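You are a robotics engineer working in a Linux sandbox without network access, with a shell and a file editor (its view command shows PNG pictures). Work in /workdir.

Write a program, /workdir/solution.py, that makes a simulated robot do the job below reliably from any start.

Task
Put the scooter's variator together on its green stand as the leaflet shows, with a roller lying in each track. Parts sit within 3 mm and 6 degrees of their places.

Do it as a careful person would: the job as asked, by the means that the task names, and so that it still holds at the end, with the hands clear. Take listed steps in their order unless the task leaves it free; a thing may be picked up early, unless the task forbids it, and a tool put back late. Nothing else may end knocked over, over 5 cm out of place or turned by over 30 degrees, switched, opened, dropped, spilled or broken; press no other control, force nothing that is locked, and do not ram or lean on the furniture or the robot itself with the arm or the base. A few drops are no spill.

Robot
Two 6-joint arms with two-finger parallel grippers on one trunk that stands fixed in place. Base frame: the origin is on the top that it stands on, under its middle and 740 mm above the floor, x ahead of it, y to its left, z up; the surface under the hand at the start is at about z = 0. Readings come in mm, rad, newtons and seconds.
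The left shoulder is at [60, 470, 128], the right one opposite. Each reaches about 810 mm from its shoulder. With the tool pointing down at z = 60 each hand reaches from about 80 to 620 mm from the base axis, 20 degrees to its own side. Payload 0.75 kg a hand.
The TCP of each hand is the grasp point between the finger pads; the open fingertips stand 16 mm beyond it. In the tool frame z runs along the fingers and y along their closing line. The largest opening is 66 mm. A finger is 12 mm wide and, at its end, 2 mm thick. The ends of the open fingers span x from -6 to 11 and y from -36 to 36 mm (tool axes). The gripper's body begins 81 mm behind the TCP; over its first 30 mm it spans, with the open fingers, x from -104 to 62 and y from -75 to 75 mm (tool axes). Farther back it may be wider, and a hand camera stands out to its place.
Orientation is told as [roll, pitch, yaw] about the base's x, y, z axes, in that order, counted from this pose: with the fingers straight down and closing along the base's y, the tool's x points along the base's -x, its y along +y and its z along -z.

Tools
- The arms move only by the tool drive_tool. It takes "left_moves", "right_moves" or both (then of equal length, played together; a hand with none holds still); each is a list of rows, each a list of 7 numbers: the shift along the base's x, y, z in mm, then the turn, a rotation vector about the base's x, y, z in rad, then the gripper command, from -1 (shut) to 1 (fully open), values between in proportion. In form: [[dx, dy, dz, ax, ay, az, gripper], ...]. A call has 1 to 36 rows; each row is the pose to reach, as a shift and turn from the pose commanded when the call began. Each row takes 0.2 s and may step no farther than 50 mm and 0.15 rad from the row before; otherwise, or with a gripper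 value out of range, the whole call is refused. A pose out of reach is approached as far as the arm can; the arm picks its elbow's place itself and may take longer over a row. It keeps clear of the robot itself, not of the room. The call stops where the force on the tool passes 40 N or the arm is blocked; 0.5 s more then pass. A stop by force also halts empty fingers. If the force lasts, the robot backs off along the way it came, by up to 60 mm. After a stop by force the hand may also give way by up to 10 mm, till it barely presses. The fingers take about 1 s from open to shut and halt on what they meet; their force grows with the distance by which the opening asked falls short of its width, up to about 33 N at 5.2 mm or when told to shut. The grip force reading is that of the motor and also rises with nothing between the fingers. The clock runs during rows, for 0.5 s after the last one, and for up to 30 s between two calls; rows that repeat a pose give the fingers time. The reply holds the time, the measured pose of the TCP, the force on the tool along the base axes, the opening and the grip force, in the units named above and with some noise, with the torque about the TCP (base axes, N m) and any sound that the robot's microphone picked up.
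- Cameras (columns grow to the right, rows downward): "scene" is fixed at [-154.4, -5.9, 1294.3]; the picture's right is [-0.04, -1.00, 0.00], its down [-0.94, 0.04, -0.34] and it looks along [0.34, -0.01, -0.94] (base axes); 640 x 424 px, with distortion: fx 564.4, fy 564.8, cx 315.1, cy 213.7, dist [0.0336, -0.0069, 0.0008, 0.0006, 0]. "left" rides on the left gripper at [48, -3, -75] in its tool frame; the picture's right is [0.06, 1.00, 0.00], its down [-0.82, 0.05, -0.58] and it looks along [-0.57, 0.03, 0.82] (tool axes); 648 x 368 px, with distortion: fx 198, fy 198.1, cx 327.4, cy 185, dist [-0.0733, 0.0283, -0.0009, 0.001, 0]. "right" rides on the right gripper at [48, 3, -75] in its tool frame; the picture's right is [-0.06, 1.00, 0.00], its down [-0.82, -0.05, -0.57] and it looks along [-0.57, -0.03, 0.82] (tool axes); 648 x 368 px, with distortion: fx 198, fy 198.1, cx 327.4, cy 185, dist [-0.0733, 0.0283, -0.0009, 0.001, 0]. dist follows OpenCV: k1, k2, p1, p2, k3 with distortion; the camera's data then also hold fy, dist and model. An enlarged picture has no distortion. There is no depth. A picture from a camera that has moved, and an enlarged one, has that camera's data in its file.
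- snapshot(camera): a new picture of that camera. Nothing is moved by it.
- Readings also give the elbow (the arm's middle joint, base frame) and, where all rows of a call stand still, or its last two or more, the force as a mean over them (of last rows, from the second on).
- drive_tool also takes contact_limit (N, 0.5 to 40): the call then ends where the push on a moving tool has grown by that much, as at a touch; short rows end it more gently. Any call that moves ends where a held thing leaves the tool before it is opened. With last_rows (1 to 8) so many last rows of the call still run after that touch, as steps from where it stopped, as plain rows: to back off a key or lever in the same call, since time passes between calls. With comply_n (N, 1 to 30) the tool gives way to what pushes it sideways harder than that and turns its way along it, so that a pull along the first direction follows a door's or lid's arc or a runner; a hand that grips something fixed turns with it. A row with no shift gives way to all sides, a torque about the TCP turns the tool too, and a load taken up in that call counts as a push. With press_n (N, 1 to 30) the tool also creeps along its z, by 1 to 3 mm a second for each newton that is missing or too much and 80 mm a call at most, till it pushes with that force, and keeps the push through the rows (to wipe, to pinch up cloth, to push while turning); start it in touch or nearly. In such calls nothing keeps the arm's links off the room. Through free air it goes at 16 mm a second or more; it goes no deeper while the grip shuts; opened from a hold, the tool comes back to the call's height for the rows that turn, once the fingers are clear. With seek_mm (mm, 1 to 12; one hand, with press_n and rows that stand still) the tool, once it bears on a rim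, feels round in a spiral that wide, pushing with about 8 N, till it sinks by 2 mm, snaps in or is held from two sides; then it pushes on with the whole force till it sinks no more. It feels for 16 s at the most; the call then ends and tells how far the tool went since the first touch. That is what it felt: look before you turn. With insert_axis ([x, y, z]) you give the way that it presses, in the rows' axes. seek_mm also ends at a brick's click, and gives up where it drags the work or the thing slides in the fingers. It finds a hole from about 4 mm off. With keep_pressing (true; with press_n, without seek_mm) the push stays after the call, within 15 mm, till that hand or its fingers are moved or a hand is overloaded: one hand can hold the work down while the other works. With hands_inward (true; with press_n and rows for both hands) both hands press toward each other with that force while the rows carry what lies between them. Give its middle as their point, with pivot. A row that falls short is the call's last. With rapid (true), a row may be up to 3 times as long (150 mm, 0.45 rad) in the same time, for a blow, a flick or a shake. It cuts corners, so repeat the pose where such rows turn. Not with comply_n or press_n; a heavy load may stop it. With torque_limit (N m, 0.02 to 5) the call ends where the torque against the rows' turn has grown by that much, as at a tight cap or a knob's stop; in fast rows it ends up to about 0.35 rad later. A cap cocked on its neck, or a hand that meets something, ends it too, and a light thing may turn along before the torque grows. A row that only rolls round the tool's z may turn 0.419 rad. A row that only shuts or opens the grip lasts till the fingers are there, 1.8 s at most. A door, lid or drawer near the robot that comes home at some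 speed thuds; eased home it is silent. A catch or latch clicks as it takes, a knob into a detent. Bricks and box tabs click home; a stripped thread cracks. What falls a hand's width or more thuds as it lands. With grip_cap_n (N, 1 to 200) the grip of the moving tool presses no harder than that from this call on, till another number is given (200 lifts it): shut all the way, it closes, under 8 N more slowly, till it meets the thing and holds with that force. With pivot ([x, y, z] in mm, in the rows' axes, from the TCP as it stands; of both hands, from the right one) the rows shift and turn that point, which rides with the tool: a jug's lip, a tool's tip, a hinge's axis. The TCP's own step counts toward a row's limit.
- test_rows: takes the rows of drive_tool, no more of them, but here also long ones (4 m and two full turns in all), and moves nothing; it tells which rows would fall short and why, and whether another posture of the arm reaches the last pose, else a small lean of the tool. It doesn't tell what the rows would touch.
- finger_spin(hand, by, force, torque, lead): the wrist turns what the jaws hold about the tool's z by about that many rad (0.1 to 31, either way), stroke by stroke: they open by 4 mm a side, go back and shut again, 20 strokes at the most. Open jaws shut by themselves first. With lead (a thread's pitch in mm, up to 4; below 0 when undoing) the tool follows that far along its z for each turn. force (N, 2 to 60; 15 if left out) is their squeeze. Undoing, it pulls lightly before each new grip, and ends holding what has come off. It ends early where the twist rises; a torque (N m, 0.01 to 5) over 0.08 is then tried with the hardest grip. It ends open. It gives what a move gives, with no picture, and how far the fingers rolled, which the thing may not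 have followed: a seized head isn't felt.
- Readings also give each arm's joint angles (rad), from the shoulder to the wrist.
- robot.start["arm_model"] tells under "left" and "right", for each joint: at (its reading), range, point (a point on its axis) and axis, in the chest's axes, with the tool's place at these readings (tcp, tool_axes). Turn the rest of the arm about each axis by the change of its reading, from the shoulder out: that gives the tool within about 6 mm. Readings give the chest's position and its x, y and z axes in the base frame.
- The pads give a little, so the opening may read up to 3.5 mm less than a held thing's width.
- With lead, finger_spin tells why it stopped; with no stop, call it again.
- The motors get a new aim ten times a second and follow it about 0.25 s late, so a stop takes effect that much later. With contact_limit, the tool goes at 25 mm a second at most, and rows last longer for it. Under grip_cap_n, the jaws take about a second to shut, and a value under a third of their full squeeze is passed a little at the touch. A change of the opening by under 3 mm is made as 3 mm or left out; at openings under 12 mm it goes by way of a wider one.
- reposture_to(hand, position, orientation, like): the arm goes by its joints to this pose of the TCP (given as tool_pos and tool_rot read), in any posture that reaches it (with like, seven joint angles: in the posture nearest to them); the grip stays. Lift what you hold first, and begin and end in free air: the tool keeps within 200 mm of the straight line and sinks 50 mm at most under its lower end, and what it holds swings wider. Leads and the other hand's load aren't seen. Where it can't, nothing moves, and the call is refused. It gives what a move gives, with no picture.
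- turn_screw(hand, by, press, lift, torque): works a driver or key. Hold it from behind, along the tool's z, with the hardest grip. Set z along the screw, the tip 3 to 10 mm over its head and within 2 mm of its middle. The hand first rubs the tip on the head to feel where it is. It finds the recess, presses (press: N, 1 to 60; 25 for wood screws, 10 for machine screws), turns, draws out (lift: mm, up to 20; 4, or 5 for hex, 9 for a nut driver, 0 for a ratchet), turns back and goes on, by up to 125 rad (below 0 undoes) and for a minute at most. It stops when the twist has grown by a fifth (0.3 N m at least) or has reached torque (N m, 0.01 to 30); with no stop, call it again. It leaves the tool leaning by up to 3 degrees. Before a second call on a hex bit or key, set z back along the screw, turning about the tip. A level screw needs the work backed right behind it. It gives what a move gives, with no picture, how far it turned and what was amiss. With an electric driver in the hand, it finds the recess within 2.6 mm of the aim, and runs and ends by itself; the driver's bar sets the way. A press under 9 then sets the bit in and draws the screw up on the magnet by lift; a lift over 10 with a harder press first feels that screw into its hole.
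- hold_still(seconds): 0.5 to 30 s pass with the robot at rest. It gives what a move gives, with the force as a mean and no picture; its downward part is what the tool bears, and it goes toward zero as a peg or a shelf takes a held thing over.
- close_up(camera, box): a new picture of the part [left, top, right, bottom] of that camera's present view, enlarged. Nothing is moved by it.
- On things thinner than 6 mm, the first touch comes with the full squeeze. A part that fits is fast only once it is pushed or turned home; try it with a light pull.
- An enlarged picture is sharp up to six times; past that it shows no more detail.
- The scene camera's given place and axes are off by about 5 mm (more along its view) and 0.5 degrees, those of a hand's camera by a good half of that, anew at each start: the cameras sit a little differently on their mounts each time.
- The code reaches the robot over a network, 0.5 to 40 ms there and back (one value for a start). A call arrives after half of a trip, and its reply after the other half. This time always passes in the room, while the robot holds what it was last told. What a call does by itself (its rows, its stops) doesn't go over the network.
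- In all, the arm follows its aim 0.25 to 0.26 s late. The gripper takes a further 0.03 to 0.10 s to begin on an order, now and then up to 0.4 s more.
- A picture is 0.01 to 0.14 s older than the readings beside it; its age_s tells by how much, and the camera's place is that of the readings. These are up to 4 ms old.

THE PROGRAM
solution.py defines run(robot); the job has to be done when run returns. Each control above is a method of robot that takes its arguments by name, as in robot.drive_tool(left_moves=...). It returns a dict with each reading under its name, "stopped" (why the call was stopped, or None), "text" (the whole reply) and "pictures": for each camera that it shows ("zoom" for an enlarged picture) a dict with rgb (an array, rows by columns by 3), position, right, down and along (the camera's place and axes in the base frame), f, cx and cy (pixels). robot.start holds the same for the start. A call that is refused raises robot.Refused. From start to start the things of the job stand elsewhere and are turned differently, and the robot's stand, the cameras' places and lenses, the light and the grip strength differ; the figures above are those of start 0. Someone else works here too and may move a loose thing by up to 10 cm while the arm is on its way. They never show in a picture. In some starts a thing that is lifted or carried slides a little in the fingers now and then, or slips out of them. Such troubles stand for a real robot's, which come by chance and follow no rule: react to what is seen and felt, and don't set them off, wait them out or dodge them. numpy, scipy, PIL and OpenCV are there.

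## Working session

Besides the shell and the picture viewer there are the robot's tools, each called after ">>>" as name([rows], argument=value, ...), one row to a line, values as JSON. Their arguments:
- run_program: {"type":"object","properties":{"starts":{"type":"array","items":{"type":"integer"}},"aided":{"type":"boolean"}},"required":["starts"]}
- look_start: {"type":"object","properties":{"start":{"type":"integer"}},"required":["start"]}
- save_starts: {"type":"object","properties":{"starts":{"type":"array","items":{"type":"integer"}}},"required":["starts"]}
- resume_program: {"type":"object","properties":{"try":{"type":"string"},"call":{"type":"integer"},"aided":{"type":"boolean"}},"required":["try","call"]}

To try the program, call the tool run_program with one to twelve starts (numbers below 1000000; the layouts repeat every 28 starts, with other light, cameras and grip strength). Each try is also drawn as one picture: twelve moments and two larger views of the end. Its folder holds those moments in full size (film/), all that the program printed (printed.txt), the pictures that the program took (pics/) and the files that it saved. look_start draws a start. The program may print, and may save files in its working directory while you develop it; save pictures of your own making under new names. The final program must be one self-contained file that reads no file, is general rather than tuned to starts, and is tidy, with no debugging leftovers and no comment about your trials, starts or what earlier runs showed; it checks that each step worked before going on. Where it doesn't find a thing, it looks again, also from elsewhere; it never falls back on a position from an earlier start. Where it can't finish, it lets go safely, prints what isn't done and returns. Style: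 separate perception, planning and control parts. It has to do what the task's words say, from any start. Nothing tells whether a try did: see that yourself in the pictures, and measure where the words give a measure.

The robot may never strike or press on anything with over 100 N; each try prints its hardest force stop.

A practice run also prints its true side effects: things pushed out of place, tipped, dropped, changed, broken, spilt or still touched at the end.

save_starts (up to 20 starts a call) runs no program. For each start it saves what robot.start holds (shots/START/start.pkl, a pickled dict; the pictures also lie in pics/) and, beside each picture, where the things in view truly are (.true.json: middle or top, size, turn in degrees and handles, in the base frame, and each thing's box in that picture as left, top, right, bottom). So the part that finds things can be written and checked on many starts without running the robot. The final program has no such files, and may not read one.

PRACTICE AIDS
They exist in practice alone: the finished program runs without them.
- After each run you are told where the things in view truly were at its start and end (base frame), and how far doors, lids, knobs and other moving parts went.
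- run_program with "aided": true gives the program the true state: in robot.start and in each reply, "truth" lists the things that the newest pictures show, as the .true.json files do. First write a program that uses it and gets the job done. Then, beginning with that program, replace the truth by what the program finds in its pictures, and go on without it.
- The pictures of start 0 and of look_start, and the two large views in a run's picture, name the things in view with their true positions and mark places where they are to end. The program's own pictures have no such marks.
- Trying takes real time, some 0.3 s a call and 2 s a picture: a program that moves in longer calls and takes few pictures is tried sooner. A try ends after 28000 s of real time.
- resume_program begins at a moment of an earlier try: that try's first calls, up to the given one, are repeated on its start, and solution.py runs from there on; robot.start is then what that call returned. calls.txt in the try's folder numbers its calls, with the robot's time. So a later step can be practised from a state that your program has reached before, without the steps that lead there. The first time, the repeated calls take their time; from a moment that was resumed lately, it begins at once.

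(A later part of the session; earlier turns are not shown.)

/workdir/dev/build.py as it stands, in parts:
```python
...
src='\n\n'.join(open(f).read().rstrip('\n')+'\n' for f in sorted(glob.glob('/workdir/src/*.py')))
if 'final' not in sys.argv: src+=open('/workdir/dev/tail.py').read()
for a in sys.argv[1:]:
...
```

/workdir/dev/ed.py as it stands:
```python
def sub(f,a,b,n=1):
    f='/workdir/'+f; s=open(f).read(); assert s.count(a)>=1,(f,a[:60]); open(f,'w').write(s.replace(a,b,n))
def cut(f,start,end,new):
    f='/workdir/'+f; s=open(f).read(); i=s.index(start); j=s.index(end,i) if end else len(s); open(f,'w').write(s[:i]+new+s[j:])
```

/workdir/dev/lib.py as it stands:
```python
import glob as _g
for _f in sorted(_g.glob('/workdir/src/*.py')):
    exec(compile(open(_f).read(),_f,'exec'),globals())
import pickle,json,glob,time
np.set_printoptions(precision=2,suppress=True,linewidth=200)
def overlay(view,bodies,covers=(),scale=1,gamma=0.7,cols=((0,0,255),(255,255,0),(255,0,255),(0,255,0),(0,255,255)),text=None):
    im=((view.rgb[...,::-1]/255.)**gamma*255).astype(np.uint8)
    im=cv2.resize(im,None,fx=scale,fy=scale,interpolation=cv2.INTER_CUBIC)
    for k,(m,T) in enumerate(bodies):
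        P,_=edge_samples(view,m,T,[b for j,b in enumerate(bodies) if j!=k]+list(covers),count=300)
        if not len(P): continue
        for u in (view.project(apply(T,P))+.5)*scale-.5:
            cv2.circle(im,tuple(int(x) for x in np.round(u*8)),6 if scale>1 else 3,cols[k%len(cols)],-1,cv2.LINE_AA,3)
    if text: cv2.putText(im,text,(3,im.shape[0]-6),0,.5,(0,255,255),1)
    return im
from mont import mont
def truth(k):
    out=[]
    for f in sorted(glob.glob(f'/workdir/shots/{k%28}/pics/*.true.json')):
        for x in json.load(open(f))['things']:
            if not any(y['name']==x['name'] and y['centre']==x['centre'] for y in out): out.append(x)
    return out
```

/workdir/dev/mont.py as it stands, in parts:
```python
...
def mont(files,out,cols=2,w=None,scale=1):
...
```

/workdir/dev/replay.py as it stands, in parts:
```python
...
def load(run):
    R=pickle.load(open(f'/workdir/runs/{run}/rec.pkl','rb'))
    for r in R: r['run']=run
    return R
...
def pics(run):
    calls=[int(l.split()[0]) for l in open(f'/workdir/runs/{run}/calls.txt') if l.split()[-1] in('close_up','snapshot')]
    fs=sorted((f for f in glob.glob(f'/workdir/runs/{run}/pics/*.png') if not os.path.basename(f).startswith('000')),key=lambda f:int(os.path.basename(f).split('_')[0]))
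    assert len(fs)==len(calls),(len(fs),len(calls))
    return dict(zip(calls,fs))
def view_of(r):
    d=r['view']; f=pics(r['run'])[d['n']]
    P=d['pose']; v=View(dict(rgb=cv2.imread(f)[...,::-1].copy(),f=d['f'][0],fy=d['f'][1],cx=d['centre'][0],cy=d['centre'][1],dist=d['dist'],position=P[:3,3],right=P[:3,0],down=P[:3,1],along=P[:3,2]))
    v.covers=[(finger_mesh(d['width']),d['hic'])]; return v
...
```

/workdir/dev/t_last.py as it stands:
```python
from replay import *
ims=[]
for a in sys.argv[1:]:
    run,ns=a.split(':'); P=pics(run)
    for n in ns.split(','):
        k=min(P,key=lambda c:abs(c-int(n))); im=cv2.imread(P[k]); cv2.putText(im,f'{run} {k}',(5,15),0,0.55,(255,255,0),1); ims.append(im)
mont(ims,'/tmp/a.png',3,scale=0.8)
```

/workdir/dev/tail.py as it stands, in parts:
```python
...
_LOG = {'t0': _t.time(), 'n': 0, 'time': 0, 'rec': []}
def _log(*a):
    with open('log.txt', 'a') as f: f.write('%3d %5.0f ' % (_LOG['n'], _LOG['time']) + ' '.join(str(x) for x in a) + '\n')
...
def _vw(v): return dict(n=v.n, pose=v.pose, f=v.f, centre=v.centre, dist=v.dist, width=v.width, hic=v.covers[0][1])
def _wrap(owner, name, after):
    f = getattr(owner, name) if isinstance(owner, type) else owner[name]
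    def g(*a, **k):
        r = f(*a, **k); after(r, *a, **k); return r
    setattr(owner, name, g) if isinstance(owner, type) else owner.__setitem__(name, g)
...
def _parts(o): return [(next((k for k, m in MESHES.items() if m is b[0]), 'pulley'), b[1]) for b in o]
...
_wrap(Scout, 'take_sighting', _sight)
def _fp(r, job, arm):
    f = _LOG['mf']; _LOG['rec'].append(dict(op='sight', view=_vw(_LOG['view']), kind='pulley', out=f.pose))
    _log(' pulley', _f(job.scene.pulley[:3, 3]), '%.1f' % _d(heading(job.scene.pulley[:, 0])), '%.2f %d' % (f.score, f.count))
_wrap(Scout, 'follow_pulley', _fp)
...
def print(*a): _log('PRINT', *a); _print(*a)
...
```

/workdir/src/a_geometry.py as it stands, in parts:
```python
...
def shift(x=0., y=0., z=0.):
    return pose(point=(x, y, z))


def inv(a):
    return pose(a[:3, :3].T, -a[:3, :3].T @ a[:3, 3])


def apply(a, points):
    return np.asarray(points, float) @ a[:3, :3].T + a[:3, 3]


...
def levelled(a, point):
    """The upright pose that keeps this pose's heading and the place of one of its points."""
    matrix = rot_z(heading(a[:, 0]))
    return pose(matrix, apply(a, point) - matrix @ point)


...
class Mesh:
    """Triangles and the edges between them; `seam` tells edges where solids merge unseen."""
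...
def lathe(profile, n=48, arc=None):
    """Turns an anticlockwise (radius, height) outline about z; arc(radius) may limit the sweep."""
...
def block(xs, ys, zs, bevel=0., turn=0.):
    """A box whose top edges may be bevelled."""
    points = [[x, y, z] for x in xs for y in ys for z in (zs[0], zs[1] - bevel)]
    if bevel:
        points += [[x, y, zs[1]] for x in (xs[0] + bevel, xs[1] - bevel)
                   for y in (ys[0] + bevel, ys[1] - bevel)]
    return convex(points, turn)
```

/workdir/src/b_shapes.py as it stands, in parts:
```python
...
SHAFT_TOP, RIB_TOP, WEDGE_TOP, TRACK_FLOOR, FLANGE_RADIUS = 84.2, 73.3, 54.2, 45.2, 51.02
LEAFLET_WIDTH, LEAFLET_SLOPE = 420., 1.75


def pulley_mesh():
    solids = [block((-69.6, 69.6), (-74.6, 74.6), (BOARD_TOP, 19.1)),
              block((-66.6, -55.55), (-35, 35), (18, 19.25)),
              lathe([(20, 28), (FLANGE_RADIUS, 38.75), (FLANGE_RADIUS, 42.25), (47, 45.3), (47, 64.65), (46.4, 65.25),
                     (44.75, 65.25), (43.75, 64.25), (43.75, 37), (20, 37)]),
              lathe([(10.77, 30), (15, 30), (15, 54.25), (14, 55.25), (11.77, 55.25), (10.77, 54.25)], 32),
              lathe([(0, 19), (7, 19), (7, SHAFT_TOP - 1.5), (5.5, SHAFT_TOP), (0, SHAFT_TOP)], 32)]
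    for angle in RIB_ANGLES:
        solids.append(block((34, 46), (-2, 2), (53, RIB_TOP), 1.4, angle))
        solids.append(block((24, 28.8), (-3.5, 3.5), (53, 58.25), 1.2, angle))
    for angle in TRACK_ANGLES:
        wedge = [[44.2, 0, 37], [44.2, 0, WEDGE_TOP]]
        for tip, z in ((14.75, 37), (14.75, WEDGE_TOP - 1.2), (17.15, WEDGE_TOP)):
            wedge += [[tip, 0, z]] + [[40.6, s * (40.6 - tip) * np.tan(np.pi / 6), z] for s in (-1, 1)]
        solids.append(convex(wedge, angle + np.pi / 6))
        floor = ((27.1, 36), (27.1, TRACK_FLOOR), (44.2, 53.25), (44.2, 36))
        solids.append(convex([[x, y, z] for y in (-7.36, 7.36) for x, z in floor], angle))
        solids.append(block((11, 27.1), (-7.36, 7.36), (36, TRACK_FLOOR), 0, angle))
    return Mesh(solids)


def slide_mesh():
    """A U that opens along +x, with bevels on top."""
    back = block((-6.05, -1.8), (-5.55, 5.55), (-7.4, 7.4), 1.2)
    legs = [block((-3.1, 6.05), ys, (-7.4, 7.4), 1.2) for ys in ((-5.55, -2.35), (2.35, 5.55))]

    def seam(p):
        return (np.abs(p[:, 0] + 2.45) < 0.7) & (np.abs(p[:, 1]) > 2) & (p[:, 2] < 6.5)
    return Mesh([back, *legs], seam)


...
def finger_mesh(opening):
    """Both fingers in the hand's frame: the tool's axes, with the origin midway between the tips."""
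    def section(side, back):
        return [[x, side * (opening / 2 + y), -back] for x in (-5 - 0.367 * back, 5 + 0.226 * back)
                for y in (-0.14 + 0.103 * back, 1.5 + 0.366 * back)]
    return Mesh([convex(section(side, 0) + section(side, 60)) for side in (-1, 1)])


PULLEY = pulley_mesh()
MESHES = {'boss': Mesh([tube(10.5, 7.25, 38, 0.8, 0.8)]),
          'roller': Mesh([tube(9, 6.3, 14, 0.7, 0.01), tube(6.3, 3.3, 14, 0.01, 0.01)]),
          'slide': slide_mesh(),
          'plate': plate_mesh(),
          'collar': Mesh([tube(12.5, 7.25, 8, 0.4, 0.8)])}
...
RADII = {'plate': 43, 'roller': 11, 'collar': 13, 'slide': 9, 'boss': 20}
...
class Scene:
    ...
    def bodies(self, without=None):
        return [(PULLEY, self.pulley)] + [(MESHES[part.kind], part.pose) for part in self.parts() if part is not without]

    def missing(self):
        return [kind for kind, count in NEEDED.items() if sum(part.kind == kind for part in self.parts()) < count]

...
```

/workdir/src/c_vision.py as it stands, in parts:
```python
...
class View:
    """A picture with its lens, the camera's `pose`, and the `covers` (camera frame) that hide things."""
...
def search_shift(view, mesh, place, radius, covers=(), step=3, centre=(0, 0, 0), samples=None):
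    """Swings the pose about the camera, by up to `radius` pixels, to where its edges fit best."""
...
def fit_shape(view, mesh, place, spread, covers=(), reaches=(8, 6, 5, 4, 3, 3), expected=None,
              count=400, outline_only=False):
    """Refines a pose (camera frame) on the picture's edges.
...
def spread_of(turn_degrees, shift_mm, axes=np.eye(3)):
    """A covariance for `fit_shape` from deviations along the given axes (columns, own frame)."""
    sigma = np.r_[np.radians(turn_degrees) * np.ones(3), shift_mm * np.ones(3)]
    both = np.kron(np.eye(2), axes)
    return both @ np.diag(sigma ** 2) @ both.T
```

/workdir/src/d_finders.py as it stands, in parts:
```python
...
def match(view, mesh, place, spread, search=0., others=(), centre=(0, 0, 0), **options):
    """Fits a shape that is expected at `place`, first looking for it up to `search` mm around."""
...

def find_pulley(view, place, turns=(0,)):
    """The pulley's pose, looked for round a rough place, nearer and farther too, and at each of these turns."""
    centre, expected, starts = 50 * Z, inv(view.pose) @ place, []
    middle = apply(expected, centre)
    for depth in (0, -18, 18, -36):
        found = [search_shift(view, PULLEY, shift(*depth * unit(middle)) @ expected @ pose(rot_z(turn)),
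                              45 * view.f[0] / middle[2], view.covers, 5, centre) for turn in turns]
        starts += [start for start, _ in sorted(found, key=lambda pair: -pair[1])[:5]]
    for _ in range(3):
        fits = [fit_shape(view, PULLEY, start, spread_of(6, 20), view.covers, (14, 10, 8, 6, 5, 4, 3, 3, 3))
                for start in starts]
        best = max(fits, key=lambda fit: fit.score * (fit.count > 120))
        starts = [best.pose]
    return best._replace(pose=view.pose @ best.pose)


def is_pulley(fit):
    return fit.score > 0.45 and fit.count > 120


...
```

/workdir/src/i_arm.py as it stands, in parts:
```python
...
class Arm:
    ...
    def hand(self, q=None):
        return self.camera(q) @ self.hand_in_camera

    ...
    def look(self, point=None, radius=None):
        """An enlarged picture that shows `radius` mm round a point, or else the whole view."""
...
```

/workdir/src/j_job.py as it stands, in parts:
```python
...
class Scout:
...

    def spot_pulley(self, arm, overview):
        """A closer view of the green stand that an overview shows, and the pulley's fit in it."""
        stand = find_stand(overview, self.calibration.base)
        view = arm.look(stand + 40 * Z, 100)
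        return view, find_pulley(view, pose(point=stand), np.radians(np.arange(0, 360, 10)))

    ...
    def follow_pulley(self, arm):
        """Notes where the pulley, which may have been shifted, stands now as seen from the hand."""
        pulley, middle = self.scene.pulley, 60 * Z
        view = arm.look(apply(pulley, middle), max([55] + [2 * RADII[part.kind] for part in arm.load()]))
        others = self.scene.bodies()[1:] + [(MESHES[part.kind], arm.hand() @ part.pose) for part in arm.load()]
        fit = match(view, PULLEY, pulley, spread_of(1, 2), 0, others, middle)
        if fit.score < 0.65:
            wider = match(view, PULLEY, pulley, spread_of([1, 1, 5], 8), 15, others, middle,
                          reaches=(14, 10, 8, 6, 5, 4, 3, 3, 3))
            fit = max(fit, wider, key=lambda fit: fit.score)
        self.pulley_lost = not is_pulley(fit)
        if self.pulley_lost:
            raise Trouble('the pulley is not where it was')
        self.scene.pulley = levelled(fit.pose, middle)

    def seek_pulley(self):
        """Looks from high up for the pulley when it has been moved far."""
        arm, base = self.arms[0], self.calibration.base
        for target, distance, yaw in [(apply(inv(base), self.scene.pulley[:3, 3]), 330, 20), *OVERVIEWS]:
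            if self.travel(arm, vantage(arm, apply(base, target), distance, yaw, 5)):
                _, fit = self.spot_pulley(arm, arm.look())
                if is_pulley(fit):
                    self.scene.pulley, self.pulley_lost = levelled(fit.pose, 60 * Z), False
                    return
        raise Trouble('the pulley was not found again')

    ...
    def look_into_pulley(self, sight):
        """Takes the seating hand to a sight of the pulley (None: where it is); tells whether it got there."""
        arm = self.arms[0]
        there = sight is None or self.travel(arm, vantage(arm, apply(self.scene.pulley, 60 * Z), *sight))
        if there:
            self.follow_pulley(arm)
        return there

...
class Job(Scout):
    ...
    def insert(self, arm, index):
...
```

```bash
cd /workdir/dev && python t_last.py 043_start275:64,73,86 && cat t_map.py t_plan.py; grep -B4 -A3 "no way" ../runs/043_start267/log.txt | cut -c1-170
```

```text
from t_plan import *
k=int(sys.argv[1]); kind=sys.argv[2]; xs=eval(sys.argv[3]); ys=eval(sys.argv[4]); C,job=setup(k); rng=np.random.default_rng(1)
idx={'boss':0,'roller':1,'slide':7,'plate':10,'collar':11}[kind]
for x in xs:
    s=''
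    for y in ys:
        p=np.array([x,y,0.])-C
        if np.hypot(x,y)<62 or job.scene.on_stand(p,12) or job.scene.on_leaflet(p+[12,0,0]) or min(np.hypot(x-60,y-470),np.hypot(x-60,y+470))<135 or (on_board(p,12) and not on_board(p,-14)): s+='%-14s'%'.'; continue
        M,lift,_=RESTS[kind][int(sys.argv[5])]
        part=Part(kind,pose(rot_z(rng.uniform(0,6.28))@M,p+[0,0,lift+BOARD_TOP*on_board(p)])); job.scene.loose=[part]; job.scene.seated=set(range(idx))
        for a in job.arms: a.q=a.joints_for(a.rest())
        r=chain(job,C,part,idx); s+='%-14s'%('FAIL' if 'FAIL' in r else r.replace(' ','')[:13])
    print('%4d'%x,s,flush=True)
from lib import *
import sys
KN={'pulley boss':'boss','roller weight':'roller','slide piece':'slide','thrust collar':'collar','ramp plate':'plate'}
def parts_of(k):
    tr=truth(k); C=np.array([x for x in tr if x['name']=='variator pulley'][0]['centre'])*[1,1,0]; out=[]
    for x in tr:
        if x['name'] not in KN: continue
        kind=KN[x['name']]; c=np.array(x['centre'],float)-C; yaw=np.radians(x['yaw']); h=x['foot_top_z']
        if kind=='roller': R=np.eye(3) if h[1]-h[0]<15 else rot_z(yaw+np.pi/2)@ON_SIDE
        elif kind=='plate': R=np.eye(3); c[2]=17
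        elif x['tilt']>45: R=rot_z(np.random.rand()*6.28 if kind=='slide' else 0)@ON_SIDE
        else: R=rot_z(yaw)
        out.append(Part(kind,pose(R,c)))
    return C,out
def leaf(k,C):
    lf=[x for x in truth(k) if x['name']=='leaflet']
    return pose(rot_z(np.radians(lf[0]['yaw']+90)),np.array(lf[0]['centre'])*[1,1,0]-C)@shift(-96.5) if lf else shift(185,-20)
class Fake:
    def __init__(s,k): s.start=pickle.load(open(f'/workdir/shots/{k}/start.pkl','rb'))
def setup(k):
    C,parts=parts_of(k); job=Job(Fake(k)); cal=job.calibration; cal.rough_base=shift(*-C); cal.adopt(cal.errors); job.scene.loose=parts; job.scene.leaflet=leaf(k,C)
    for a in job.arms: a.q=a.joints_for(a.rest()); a.width=20; a.accepts=lambda *g,a=a: a.path_through(g) is not None
    def use(arm):
        for b in job.arms:
            if b is not arm: b.q=b.joints_for(b.rest())
    job.use=use
    return C,job
def chain(job,C,part,idx):
    s=''
    for n in range(6):
        try: plan,w=job.choose_plan(part,job.scene.seat(idx))
        except Trouble as e: job.scene.forget(part); return s+f' FAIL({part.kind}{(part.pose[:3,3]+C).round()} up{part.pose[:3,2].round(1)})'
        a=plan.arm; g=plan.grasp; job.scene.forget(part); held=inv(g.hand)@part.pose; a.q=a.posture(raised(plan.hover,29*(plan.spot is not None)))
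        s+=f" {part.kind[0] if plan.spot is None else a.side[0].upper()}{'%+.0f'%np.degrees(g.lean) if g.lean else ''}{'n'*int(g.opening-g.width<8)}{'*'*(len(w)>3)}"
        if plan.spot is None: job.scene.seated.add(idx); return s
        part=Part(part.kind,raised(plan.hover,-10)@held); job.scene.loose.append(part)
    job.scene.forget(part); return s+' LOOP'
if __name__=='__main__':
  for k in map(int,sys.argv[1:]):
    C,job=setup(k); s=f'{k}:'; t=time.time()
    job.scene.loose=[Part(p.kind,shift(*np.random.randn(3)*[1,1,.7])@p.pose) for p in job.scene.loose]
    for idx,seat in enumerate(SEATS):
        c=[p for p in job.scene.loose if p.kind==seat.kind]
        s+=chain(job,C,min(c,key=lambda p: np.linalg.norm((p.pose[:3,3]-job.arms[0].shoulder())[:2])),idx) if c else ' NONE'
    print(s,'| %.0fs'%(time.time()-t),flush=True)
188   249  HOME roller True
189   250  grip 16.4 -> 16.8
191   252  pulley (0.8,0.1,0.1) 0.1 0.72 446
192   252 seat roller True (0.0,1.1,0.5) (0.3,-0.1,0.4) best 0.90 n 381
192   252 PRINT Setback: there is no way to take a roller
199   260 rec roller (-116,267,14) -> (-117.5,264.7,17.6) z(-0.9,0.3,0.1) yaw 156 fit 0.57 447 col 0.97
201   264 PLAN roller right lean 20 open 25 cost 0.86 tips (-118,264,20) spot False way 1
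202   270  down (1.1,0.1,5.5) bias (0,5,-0,0,-0,0)
```

View /tmp/a.png

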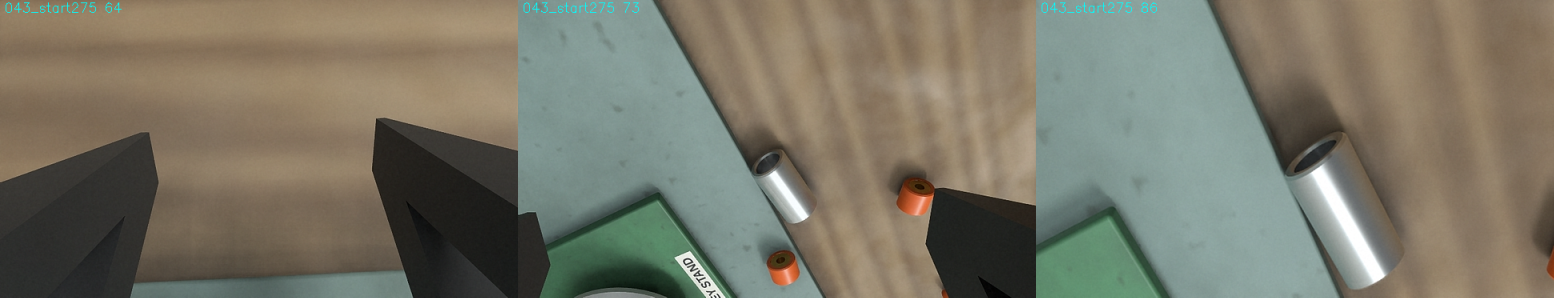

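```bash
cd /workdir && cat > dev/t_margins.py <<'EOF'
# distributions of the scores that are compared with thresholds
import glob,re,sys,numpy as np,collections
D=collections.defaultdict(list)
for run in sys.argv[1:]:
  for f in sorted(glob.glob(f'/workdir/runs/{run}_start*/log.txt')):
    name=f.split('/')[-2]; last=''
    for l in open(f):
        t=l.split()
        if len(t)<4: continue
        w=name+':'+t[0]
        if t[2]=='sight': D['sight '+t[3]+' (.45)'].append((float(t[5]),w)); D['sight n (120)'].append((float(t[6]),w))
        elif t[2]=='fingers': D['fingers (.5)'].append((float(t[3]),w))
        elif t[2]=='pulley': D['pulley after '+last+' (.45)'].append((float(t[5]),w)); D['pulley n (120)'].append((float(t[6]),w))
        elif t[2]=='seat':
            if t[4]=='True':
                D['seat '+t[3]+' (.52)'].append((float(t[8]),w)); D['seat -dist '+t[3]+' (-2.5)'].append((-np.linalg.norm(eval(t[5])),w))
                a=np.array(eval(t[6])); D['seat -turn '+t[3]+' (-5.5)'].append((-np.linalg.norm(a if t[3] in('slide','plate') else a[:2]),w))
            else: D['seat FALSE '+t[3]].append((float(t[8]),w))
        elif t[2] in('held','held@'): D[t[2]+' '+t[3]+' (.4)'].append((float(t[-1]),w)); last='held '+t[3]
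        elif t[2]=='grip': last='grip'
        elif t[2]=='hov' and t[6]!='None': D['hov '+t[3]+' (.95)'].append((float(t[-4])+.5*float(t[-1]),w))
        elif t[2]=='rec' and t[6]!='None': D['rec '+t[3]+' (.95)'].append((float(t[-4])+.5*float(t[-1]),w))
for k in sorted(D):
    v=sorted(D[k]); x=np.array([a for a,_ in v])
    print('%-32s n=%4d med %6.2f p5 %6.2f low'%(k,len(x),np.median(x),np.percentile(x,5)),' '.join('%.2f'%a for a in x[:4]),v[0][1])
EOF
python dev/t_margins.py 032 036 040 042 043
```

```text
fingers (.5)                     n= 119 med   0.94 p5   0.87 low 0.68 0.72 0.73 0.78 040_start260:53
held boss (.4)                   n= 123 med   0.84 p5   0.79 low 0.68 0.75 0.77 0.78 040_start260:83
held collar (.4)                 n= 108 med   0.85 p5   0.80 low 0.76 0.76 0.78 0.79 042_start305:400
held plate (.4)                  n= 104 med   0.76 p5   0.69 low 0.66 0.67 0.68 0.69 043_start267:355
held roller (.4)                 n= 736 med   0.89 p5   0.62 low 0.36 0.46 0.48 0.50 036_start250:230
held slide (.4)                  n= 445 med   0.74 p5   0.66 low 0.57 0.58 0.59 0.61 042_start305:273
held@ boss (.4)                  n=  55 med   0.89 p5   0.82 low 0.81 0.81 0.81 0.82 036_start254:75
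held@ collar (.4)                n=  51 med   0.83 p5   0.80 low 0.76 0.79 0.79 0.80 042_start305:408
held@ plate (.4)                 n=  52 med   0.76 p5   0.68 low 0.65 0.68 0.68 0.68 036_start250:414
held@ roller (.4)                n= 328 med   0.91 p5   0.81 low 0.72 0.76 0.76 0.76 032_start249:100
held@ slide (.4)                 n= 159 med   0.74 p5   0.66 low 0.57 0.61 0.62 0.63 032_start249:325
hov boss (.95)                   n=  80 med   1.22 p5   1.10 low 0.98 0.99 1.00 1.09 043_start275:922
hov collar (.95)                 n=  57 med   1.28 p5   1.22 low 1.22 1.22 1.22 1.22 043_start267:369
hov plate (.95)                  n=  53 med   1.19 p5   1.16 low 1.15 1.16 1.16 1.16 043_start281:391
hov roller (.95)                 n= 426 med   1.36 p5   1.14 low 0.95 1.00 1.01 1.02 036_start251:276
hov slide (.95)                  n= 295 med   1.24 p5   1.12 low 1.06 1.07 1.08 1.08 032_start204:224
pulley after grip (.45)          n= 722 med   0.79 p5   0.54 low 0.48 0.49 0.49 0.49 036_start253:352
pulley after held boss (.45)     n= 110 med   0.80 p5   0.72 low 0.71 0.72 0.72 0.72 042_start305:75
pulley after held collar (.45)   n= 102 med   0.80 p5   0.75 low 0.72 0.73 0.73 0.74 032_start249:453
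pulley after held plate (.45)    n= 104 med   0.71 p5   0.61 low 0.58 0.59 0.60 0.60 043_start281:401
pulley after held roller (.45)   n= 656 med   0.80 p5   0.72 low 0.66 0.67 0.68 0.68 043_start281:199
pulley after held slide (.45)    n= 318 med   0.78 p5   0.68 low 0.64 0.64 0.64 0.65 036_start250:291
pulley n (120)                   n=2012 med 450.00 p5 247.65 low 154.00 160.00 165.00 165.00 032_start244:415
rec boss (.95)                   n= 122 med   1.10 p5   0.99 low 0.95 0.96 0.96 0.96 043_start275:739
rec collar (.95)                 n=  56 med   1.25 p5   1.12 low 1.09 1.10 1.11 1.13 042_start361:37
rec plate (.95)                  n=  56 med   1.16 p5   1.09 low 1.05 1.06 1.07 1.10 040_start305:42
rec roller (.95)                 n= 350 med   1.14 p5   1.02 low 0.96 0.99 0.99 1.00 043_start267:23
rec slide (.95)                  n= 174 med   1.26 p5   1.14 low 0.98 1.10 1.11 1.12 040_start266:64
seat -dist boss (-2.5)           n= 108 med  -0.81 p5  -1.25 low -2.02 -1.94 -1.44 -1.40 036_start254:324
seat -dist collar (-2.5)         n=  51 med  -1.02 p5  -1.24 low -1.32 -1.24 -1.24 -1.24 032_start241:398
seat -dist plate (-2.5)          n=  51 med  -0.44 p5  -1.18 low -1.72 -1.57 -1.27 -1.08 043_start280:382
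seat -dist roller (-2.5)         n= 646 med  -0.86 p5  -1.34 low -1.75 -1.66 -1.63 -1.51 043_start280:128
seat -dist slide (-2.5)          n= 318 med  -0.58 p5  -0.97 low -1.45 -1.45 -1.32 -1.27 040_start260:291
seat -turn boss (-5.5)           n= 108 med  -0.60 p5  -2.38 low -3.89 -3.05 -3.04 -2.94 036_start254:324
seat -turn collar (-5.5)         n=  51 med  -0.40 p5  -0.62 low -0.71 -0.63 -0.63 -0.61 032_start247:436
seat -turn plate (-5.5)          n=  51 med  -0.57 p5  -1.03 low -1.26 -1.12 -1.05 -1.02 036_start253:353
seat -turn roller (-5.5)         n= 646 med  -0.30 p5  -0.95 low -2.73 -2.72 -2.50 -2.42 036_start250:393
seat -turn slide (-5.5)          n= 318 med  -0.49 p5  -1.09 low -3.02 -2.73 -1.79 -1.78 043_start274:340
seat FALSE boss                  n=  12 med   0.48 p5   0.44 low 0.43 0.44 0.46 0.46 043_start275:221
seat FALSE plate                 n=   1 med   0.67 p5   0.67 low 0.67 036_start253:348
seat FALSE roller                n=  42 med   0.51 p5   0.29 low 0.21 0.26 0.29 0.30 032_start240:164
seat boss (.52)                  n= 108 med   0.92 p5   0.86 low 0.82 0.84 0.85 0.85 043_start281:379
seat collar (.52)                n=  51 med   0.77 p5   0.71 low 0.69 0.70 0.71 0.71 042_start389:421
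seat plate (.52)                 n=  51 med   0.71 p5   0.66 low 0.62 0.65 0.65 0.66 042_start389:399
seat roller (.52)                n= 646 med   0.91 p5   0.85 low 0.79 0.79 0.80 0.81 032_start243:262
seat slide (.52)                 n= 318 med   0.78 p5   0.67 low 0.61 0.61 0.61 0.61 032_start221:266
sight left (.45)                 n= 112 med   0.78 p5   0.73 low 0.68 0.70 0.72 0.72 040_start260:48
sight n (120)                    n= 336 med 639.50 p5 523.00 low 516.00 517.00 517.00 517.00 032_start247:53
sight right (.45)                n= 224 med   0.77 p5   0.62 low 0.58 0.58 0.58 0.59 036_start250:5
```

```bash
cd /workdir && cat dev/lib.py | head -60; cat > dev/t_lid.py <<'EOF'
from replay import *
def lidded(r,z0,z1):
    import copy
    src=open('/workdir/src/b_shapes.py').read()
    body=src[src.index('def pulley_mesh'):src.index('def slide_mesh')]
    body=body.replace('return Mesh(solids)',f'return Mesh(solids+[lathe([(0,{z0}),({r},{z0}),({r},{z1}),(0,{z1})])], lambda p:(np.hypot(p[:,0],p[:,1])<{r}+.01)&(np.abs(p[:,2]-{z1})<.01)|(np.hypot(p[:,0],p[:,1])<{r}+.01)&(p[:,2]<{z1}))')
    g=dict(globals()); exec(body,g); return g['pulley_mesh']()
S={'bare':PULLEY,'low':lidded(43.7,60,65.7),'high':lidded(44.5,60,80)}
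def pic_view(run,n,width):
    f=pics(run)[n]; j=json.load(open(f[:-4]+'.json')); j['rgb']=cv2.imread(f)[...,::-1].copy()
    v=View(j); hic=load(run)[-1]['view']['hic']; v.covers=[(finger_mesh(width),hic)]; return v
for run,n,w in [('043_start276',359,66),('043_start276',382,66),('043_start281',409,27.9),('043_start281',435,66)]:
    v=pic_view(run,n,w); s=f'{run} {n} '
    import lib
    for k,m in S.items():
        fits=[match(v,m,shift(325,-180,dz),spread_of([3,3,5],10),20,[],60*Z,reaches=(14,10,8,6,5,4,3,3,3)) for dz in (-12,0,12)]
        f=max(fits,key=lambda f:f.score); f=match(v,m,f.pose,spread_of(3,5),0,[],60*Z); s+=' | %s %.2f %d %s'%(k,f.score,f.count,apply(f.pose,60*Z).round(1))
    print(s)
for d in sorted(glob.glob('/workdir/runs/042_start*'))+['/workdir/runs/036_start253']:
    run=os.path.basename(d); L=open(d+'/log.txt').read().split('\n'); k=[i for i,l in enumerate(L) if 'HOME plate True' in l][0]
    n=[int(l.split()[0]) for l in L[k:] if ' pulley (' in l][0]; r=[r for r in load(run) if r['view']['n']==n][0]; v=view_of(r); s=run
    for k,m in S.items():
        f=match(v,m,np.eye(4),spread_of(1,2),0,[],60*Z); s+=' | %s %.2f %d %s'%(k,f.score,f.count,(apply(f.pose,60*Z)-60*Z).round(1))
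    print(s)
EOF
cd dev && python t_lid.py
```

```text
import glob as _g
for _f in sorted(_g.glob('/workdir/src/*.py')):
    exec(compile(open(_f).read(),_f,'exec'),globals())
import pickle,json,glob,time
np.set_printoptions(precision=2,suppress=True,linewidth=200)
def overlay(view,bodies,covers=(),scale=1,gamma=0.7,cols=((0,0,255),(255,255,0),(255,0,255),(0,255,0),(0,255,255)),text=None):
    im=((view.rgb[...,::-1]/255.)**gamma*255).astype(np.uint8)
    im=cv2.resize(im,None,fx=scale,fy=scale,interpolation=cv2.INTER_CUBIC)
    for k,(m,T) in enumerate(bodies):
        P,_=edge_samples(view,m,T,[b for j,b in enumerate(bodies) if j!=k]+list(covers),count=300)
        if not len(P): continue
        for u in (view.project(apply(T,P))+.5)*scale-.5:
            cv2.circle(im,tuple(int(x) for x in np.round(u*8)),6 if scale>1 else 3,cols[k%len(cols)],-1,cv2.LINE_AA,3)
    if text: cv2.putText(im,text,(3,im.shape[0]-6),0,.5,(0,255,255),1)
    return im
from mont import mont
def truth(k):
    out=[]
    for f in sorted(glob.glob(f'/workdir/shots/{k%28}/pics/*.true.json')):
        for x in json.load(open(f))['things']:
            if not any(y['name']==x['name'] and y['centre']==x['centre'] for y in out): out.append(x)
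    return out
043_start276 359  | bare 0.20 701 [ 325.6 -183.6   64.1] | low 0.35 666 [ 325.9 -182.9   62.6] | high 0.73 211 [ 324.4 -185.3   56.2]
043_start276 382  | bare 0.22 705 [ 323.9 -184.9   56.1] | low 0.35 656 [ 326.1 -182.9   62.8] | high 0.73 212 [ 324.7 -185.4   56.3]
043_start281 409  | bare 0.23 605 [ 329.8 -181.2   53.5] | low 0.37 628 [ 330.6 -181.2   50.5] | high 0.41 402 [ 330.4 -181.1   53. ]
043_start281 435  | bare 0.22 718 [ 329.7 -182.1   49.8] | low 0.52 705 [ 329.7 -182.    49.7] | high 0.94 214 [ 329.  -181.7   55.2]
042_start300 | bare 0.49 614 [ 0.6 -0.3  0.7] | low 0.84 613 [ 0.6 -0.3  0.7] | high 0.74 301 [ 0.6 -0.2  0.4]
042_start305 | bare 0.42 623 [-0.6  0.1  0.4] | low 0.75 646 [-0.6  0.1  0.4] | high 0.71 354 [-0.6  0.1  0.4]
042_start307 | bare 0.46 625 [-0.3 -0.4  0.6] | low 0.85 629 [-0.4 -0.4  0.6] | high 0.77 309 [-0.3 -0.4  0.6]
042_start310 | bare 0.46 621 [-0.4 -0.1  0.5] | low 0.82 632 [-0.4 -0.1  0.6] | high 0.74 328 [-0.4 -0.1  0.5]
042_start316 | bare 0.49 622 [0.6 0.6 0.2] | low 0.83 635 [0.6 0.6 0.2] | high 0.80 331 [0.6 0.6 0.2]
042_start333 | bare 0.46 616 [-0.4 -0.7  0.5] | low 0.85 620 [-0.4 -0.8  0.5] | high 0.78 289 [-0.3 -0.7  0.4]
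042_start361 | bare 0.45 628 [-0.7 -0.3  0.6] | low 0.80 643 [-0.7 -0.3  0.7] | high 0.74 332 [-0.7 -0.3  0.7]
042_start389 | bare 0.44 625 [-0.  -0.3  0.3] | low 0.74 643 [-0.  -0.4  0.3] | high 0.74 344 [-0.  -0.4  0.5]
036_start253 | bare 0.41 603 [ 0.5 -1.1  0.3] | low 0.76 594 [ 0.5 -1.2  0.3] | high 0.73 319 [ 0.5 -1.1  0.5]
```

```bash
cd /workdir/dev && cat > t_lid2.py <<'EOF'
exec(open('t_lid.py').read().split('for run,n,w in')[0])
ims=[]
for run,n,w in [('043_start276',359,66),('043_start281',409,27.9),('043_start281',435,66)]:
    v=pic_view(run,n,w); print(v.f,v.centre,v.dist,v.size)
    for k in ('low','high'):
        m=S[k]
        fits=[match(v,m,shift(325,-180,dz),spread_of([3,3,5],10),20,[],60*Z,reaches=(14,10,8,6,5,4,3,3,3)) for dz in (-12,0,12)]
        f=max(fits,key=lambda f:f.score); f=match(v,m,f.pose,spread_of(3,5),0,[],60*Z)
        ims.append(overlay(v,[(m,inv(v.pose)@f.pose)],v.covers,text='%s %.2f'%(k,f.score)))
mont(ims,'/tmp/a.png',2,scale=1.1)
EOF
python t_lid2.py
```

```text
[387.2 387.2] [320.6 379.7] [0. 0. 0. 0. 0.] [648 372]
[454.2 454.2] [316.1 338.4] [0. 0. 0. 0. 0.] [648 372]
[390.7 390.7] [317.9 367.4] [0. 0. 0. 0. 0.] [648 372]
```

View /tmp/a.png

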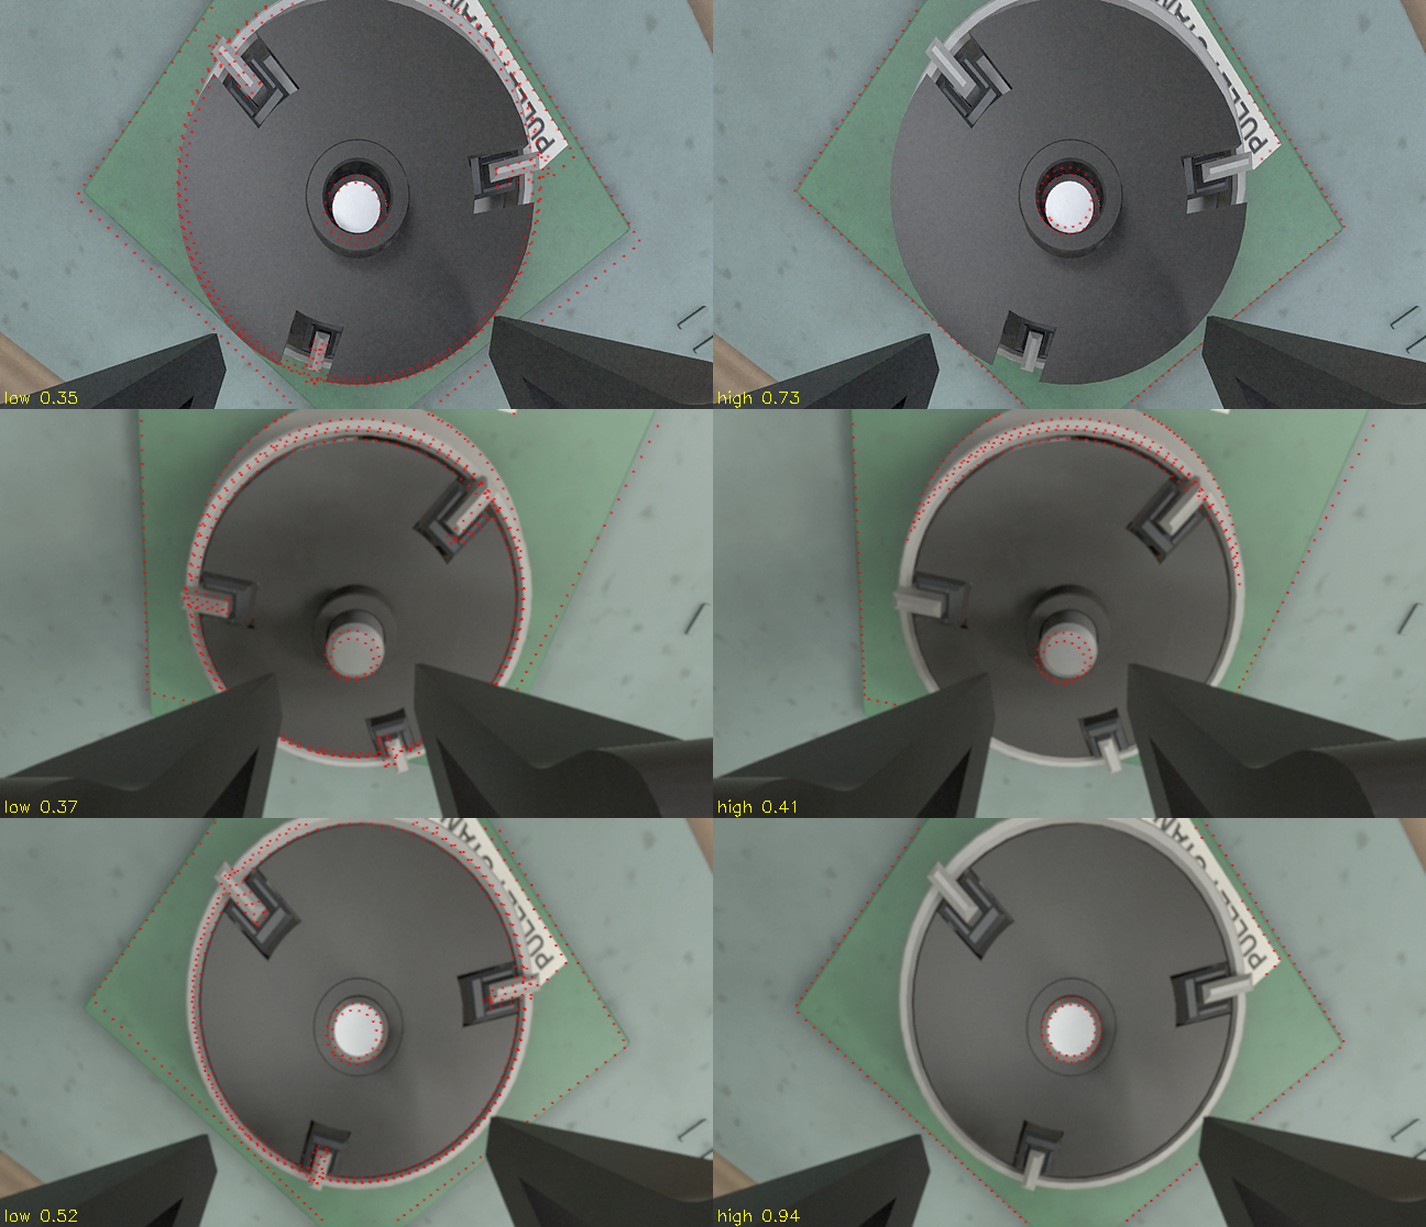

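```bash
cd /workdir && python - <<'EOF'
import sys; sys.path.insert(0,'/workdir/dev'); from ed import *
sub('src/b_shapes.py','def pulley_mesh():\n    solids','def pulley_solids():\n    solids')
sub('src/b_shapes.py','''        solids.append(block((11, 27.1), (-7.36, 7.36), (36, TRACK_FLOOR), 0, angle))
    return Mesh(solids)
''','''        solids.append(block((11, 27.1), (-7.36, 7.36), (36, TRACK_FLOOR), 0, angle))
    return solids


def lidded_pulley_mesh():
    """The pulley with only the edges that stay in sight when the plate lies in it or on it."""
    def seam(p):
        return (np.hypot(p[:, 0], p[:, 1]) < 44.6) & (p[:, 2] < 80.1)
    return Mesh(pulley_solids() + [lathe([(0, 60), (44.5, 60), (44.5, 80), (0, 80)])], seam)
''')
sub('src/b_shapes.py','PULLEY = pulley_mesh()','PULLEY, LIDDED_PULLEY = Mesh(pulley_solids()), lidded_pulley_mesh()')
sub('src/d_finders.py','def find_pulley(view, place, turns=(0,)):','def find_pulley(view, place, turns=(0,), mesh=PULLEY):')
sub('src/d_finders.py','found = [search_shift(view, PULLEY, shift','found = [search_shift(view, mesh, shift')
sub('src/d_finders.py','fits = [fit_shape(view, PULLEY, start, spread_of(6, 20)','fits = [fit_shape(view, mesh, start, spread_of(6, 20)')
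sub('src/d_finders.py','''def is_pulley(fit):
''','''def track_pulley(view, place, others, meshes):
    """The fit of the pulley near where it last stood; if that is poor, the best of a wider search with these shapes."""
    fits = [match(view, PULLEY, place, spread_of(1, 2), 0, others, PULLEY_MIDDLE)]
    if fits[0].score < 0.65:
        fits += [match(view, mesh, place, spread_of(1, 2), 0, others, PULLEY_MIDDLE) for mesh in meshes[1:]]
        fits += [match(view, mesh, place, spread_of([1, 1, 5], 8), 15, others, PULLEY_MIDDLE,
                       reaches=(14, 10, 8, 6, 5, 4, 3, 3, 3)) for mesh in meshes]
    return max(fits, key=lambda fit: fit.score * is_pulley(fit))


def is_pulley(fit):
''')
sub('src/b_shapes.py','LEAFLET_WIDTH, LEAFLET_SLOPE = 420., 1.75','PULLEY_MIDDLE = 60 * Z\nLEAFLET_WIDTH, LEAFLET_SLOPE = 420., 1.75')
sub('src/j_job.py','''    def spot_pulley(self, arm, overview):''','''    def spot_pulley(self, arm, overview, mesh=PULLEY):''')
sub('src/j_job.py','np.radians(np.arange(0, 360, 10)))','np.radians(np.arange(0, 360, 10)), mesh)')
cut('src/j_job.py','        pulley, middle = self.scene.pulley, 60 * Z\n','        self.pulley_lost = not is_pulley(fit)','''        scene, held = self.scene, [part.kind for part in arm.load()]
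        view = arm.look(apply(scene.pulley, PULLEY_MIDDLE), max([55] + [2 * RADII[kind] for kind in held]))
        others = scene.bodies()[1:] + [(MESHES[part.kind], arm.hand() @ part.pose) for part in arm.load()]
        maybe_lidded = 'plate' in scene.missing() and 'plate' not in held
        fit = track_pulley(view, scene.pulley, others, [PULLEY] + [LIDDED_PULLEY] * maybe_lidded)
''')
sub('src/j_job.py','self.scene.pulley = levelled(fit.pose, middle)','scene.pulley = levelled(fit.pose, PULLEY_MIDDLE)')
sub('src/j_job.py','_, fit = self.spot_pulley(arm, arm.look())','_, fit = self.spot_pulley(arm, arm.look(), LIDDED_PULLEY)')
sub('src/j_job.py','levelled(fit.pose, 60 * Z), False','levelled(fit.pose, PULLEY_MIDDLE), False')
sub('src/j_job.py','apply(self.scene.pulley, 60 * Z), *sight','apply(self.scene.pulley, PULLEY_MIDDLE), *sight')
sub('dev/tail.py',"f = _LOG['mf']; _LOG['rec'].append(dict(op='sight', view=_vw(_LOG['view']), kind='pulley', out=f.pose))\n","f = _LOG['tp']\n")
sub('dev/tail.py',"def _fp(r, job, arm):","""def _tp(r, v, place, others, meshes):
    _LOG['tp'] = r; _LOG['rec'].append(dict(op='track', view=_vw(v), kind='pulley', out=r.pose, place=place, others=_parts(others)))
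    if not is_pulley(r): _log(' LOST %.2f %d' % (r.score, r.count))
_wrap(globals(), 'track_pulley', _tp)
def _fp(r, job, arm):""")
EOF
sed -n '/def follow_pulley/,/def doubts/p' src/j_job.py; cat dev/ed.py
```

```text
    def follow_pulley(self, arm):
        """Notes where the pulley, which may have been shifted, stands now as seen from the hand."""
        scene, held = self.scene, [part.kind for part in arm.load()]
        view = arm.look(apply(scene.pulley, PULLEY_MIDDLE), max([55] + [2 * RADII[kind] for kind in held]))
        others = scene.bodies()[1:] + [(MESHES[part.kind], arm.hand() @ part.pose) for part in arm.load()]
        maybe_lidded = 'plate' in scene.missing() and 'plate' not in held
        fit = track_pulley(view, scene.pulley, others, [PULLEY] + [LIDDED_PULLEY] * maybe_lidded)
        self.pulley_lost = not is_pulley(fit)
        if self.pulley_lost:
            raise Trouble('the pulley is not where it was')
        scene.pulley = levelled(fit.pose, PULLEY_MIDDLE)

    def seek_pulley(self):
        """Looks from high up for the pulley when it has been moved far."""
        arm, base = self.arms[0], self.calibration.base
        for target, distance, yaw in [(apply(inv(base), self.scene.pulley[:3, 3]), 330, 20), *OVERVIEWS]:
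            if self.travel(arm, vantage(arm, apply(base, target), distance, yaw, 5)):
                _, fit = self.spot_pulley(arm, arm.look(), LIDDED_PULLEY)
                if is_pulley(fit):
                    self.scene.pulley, self.pulley_lost = levelled(fit.pose, PULLEY_MIDDLE), False
                    return
        raise Trouble('the pulley was not found again')

    def doubts(self, point):
def sub(f,a,b,n=1):
    f='/workdir/'+f; s=open(f).read(); assert s.count(a)>=1,(f,a[:60]); open(f,'w').write(s.replace(a,b,n))
def cut(f,start,end,new):
    f='/workdir/'+f; s=open(f).read(); i=s.index(start); j=s.index(end,i) if end else len(s); open(f,'w').write(s[:i]+new+s[j:])
```

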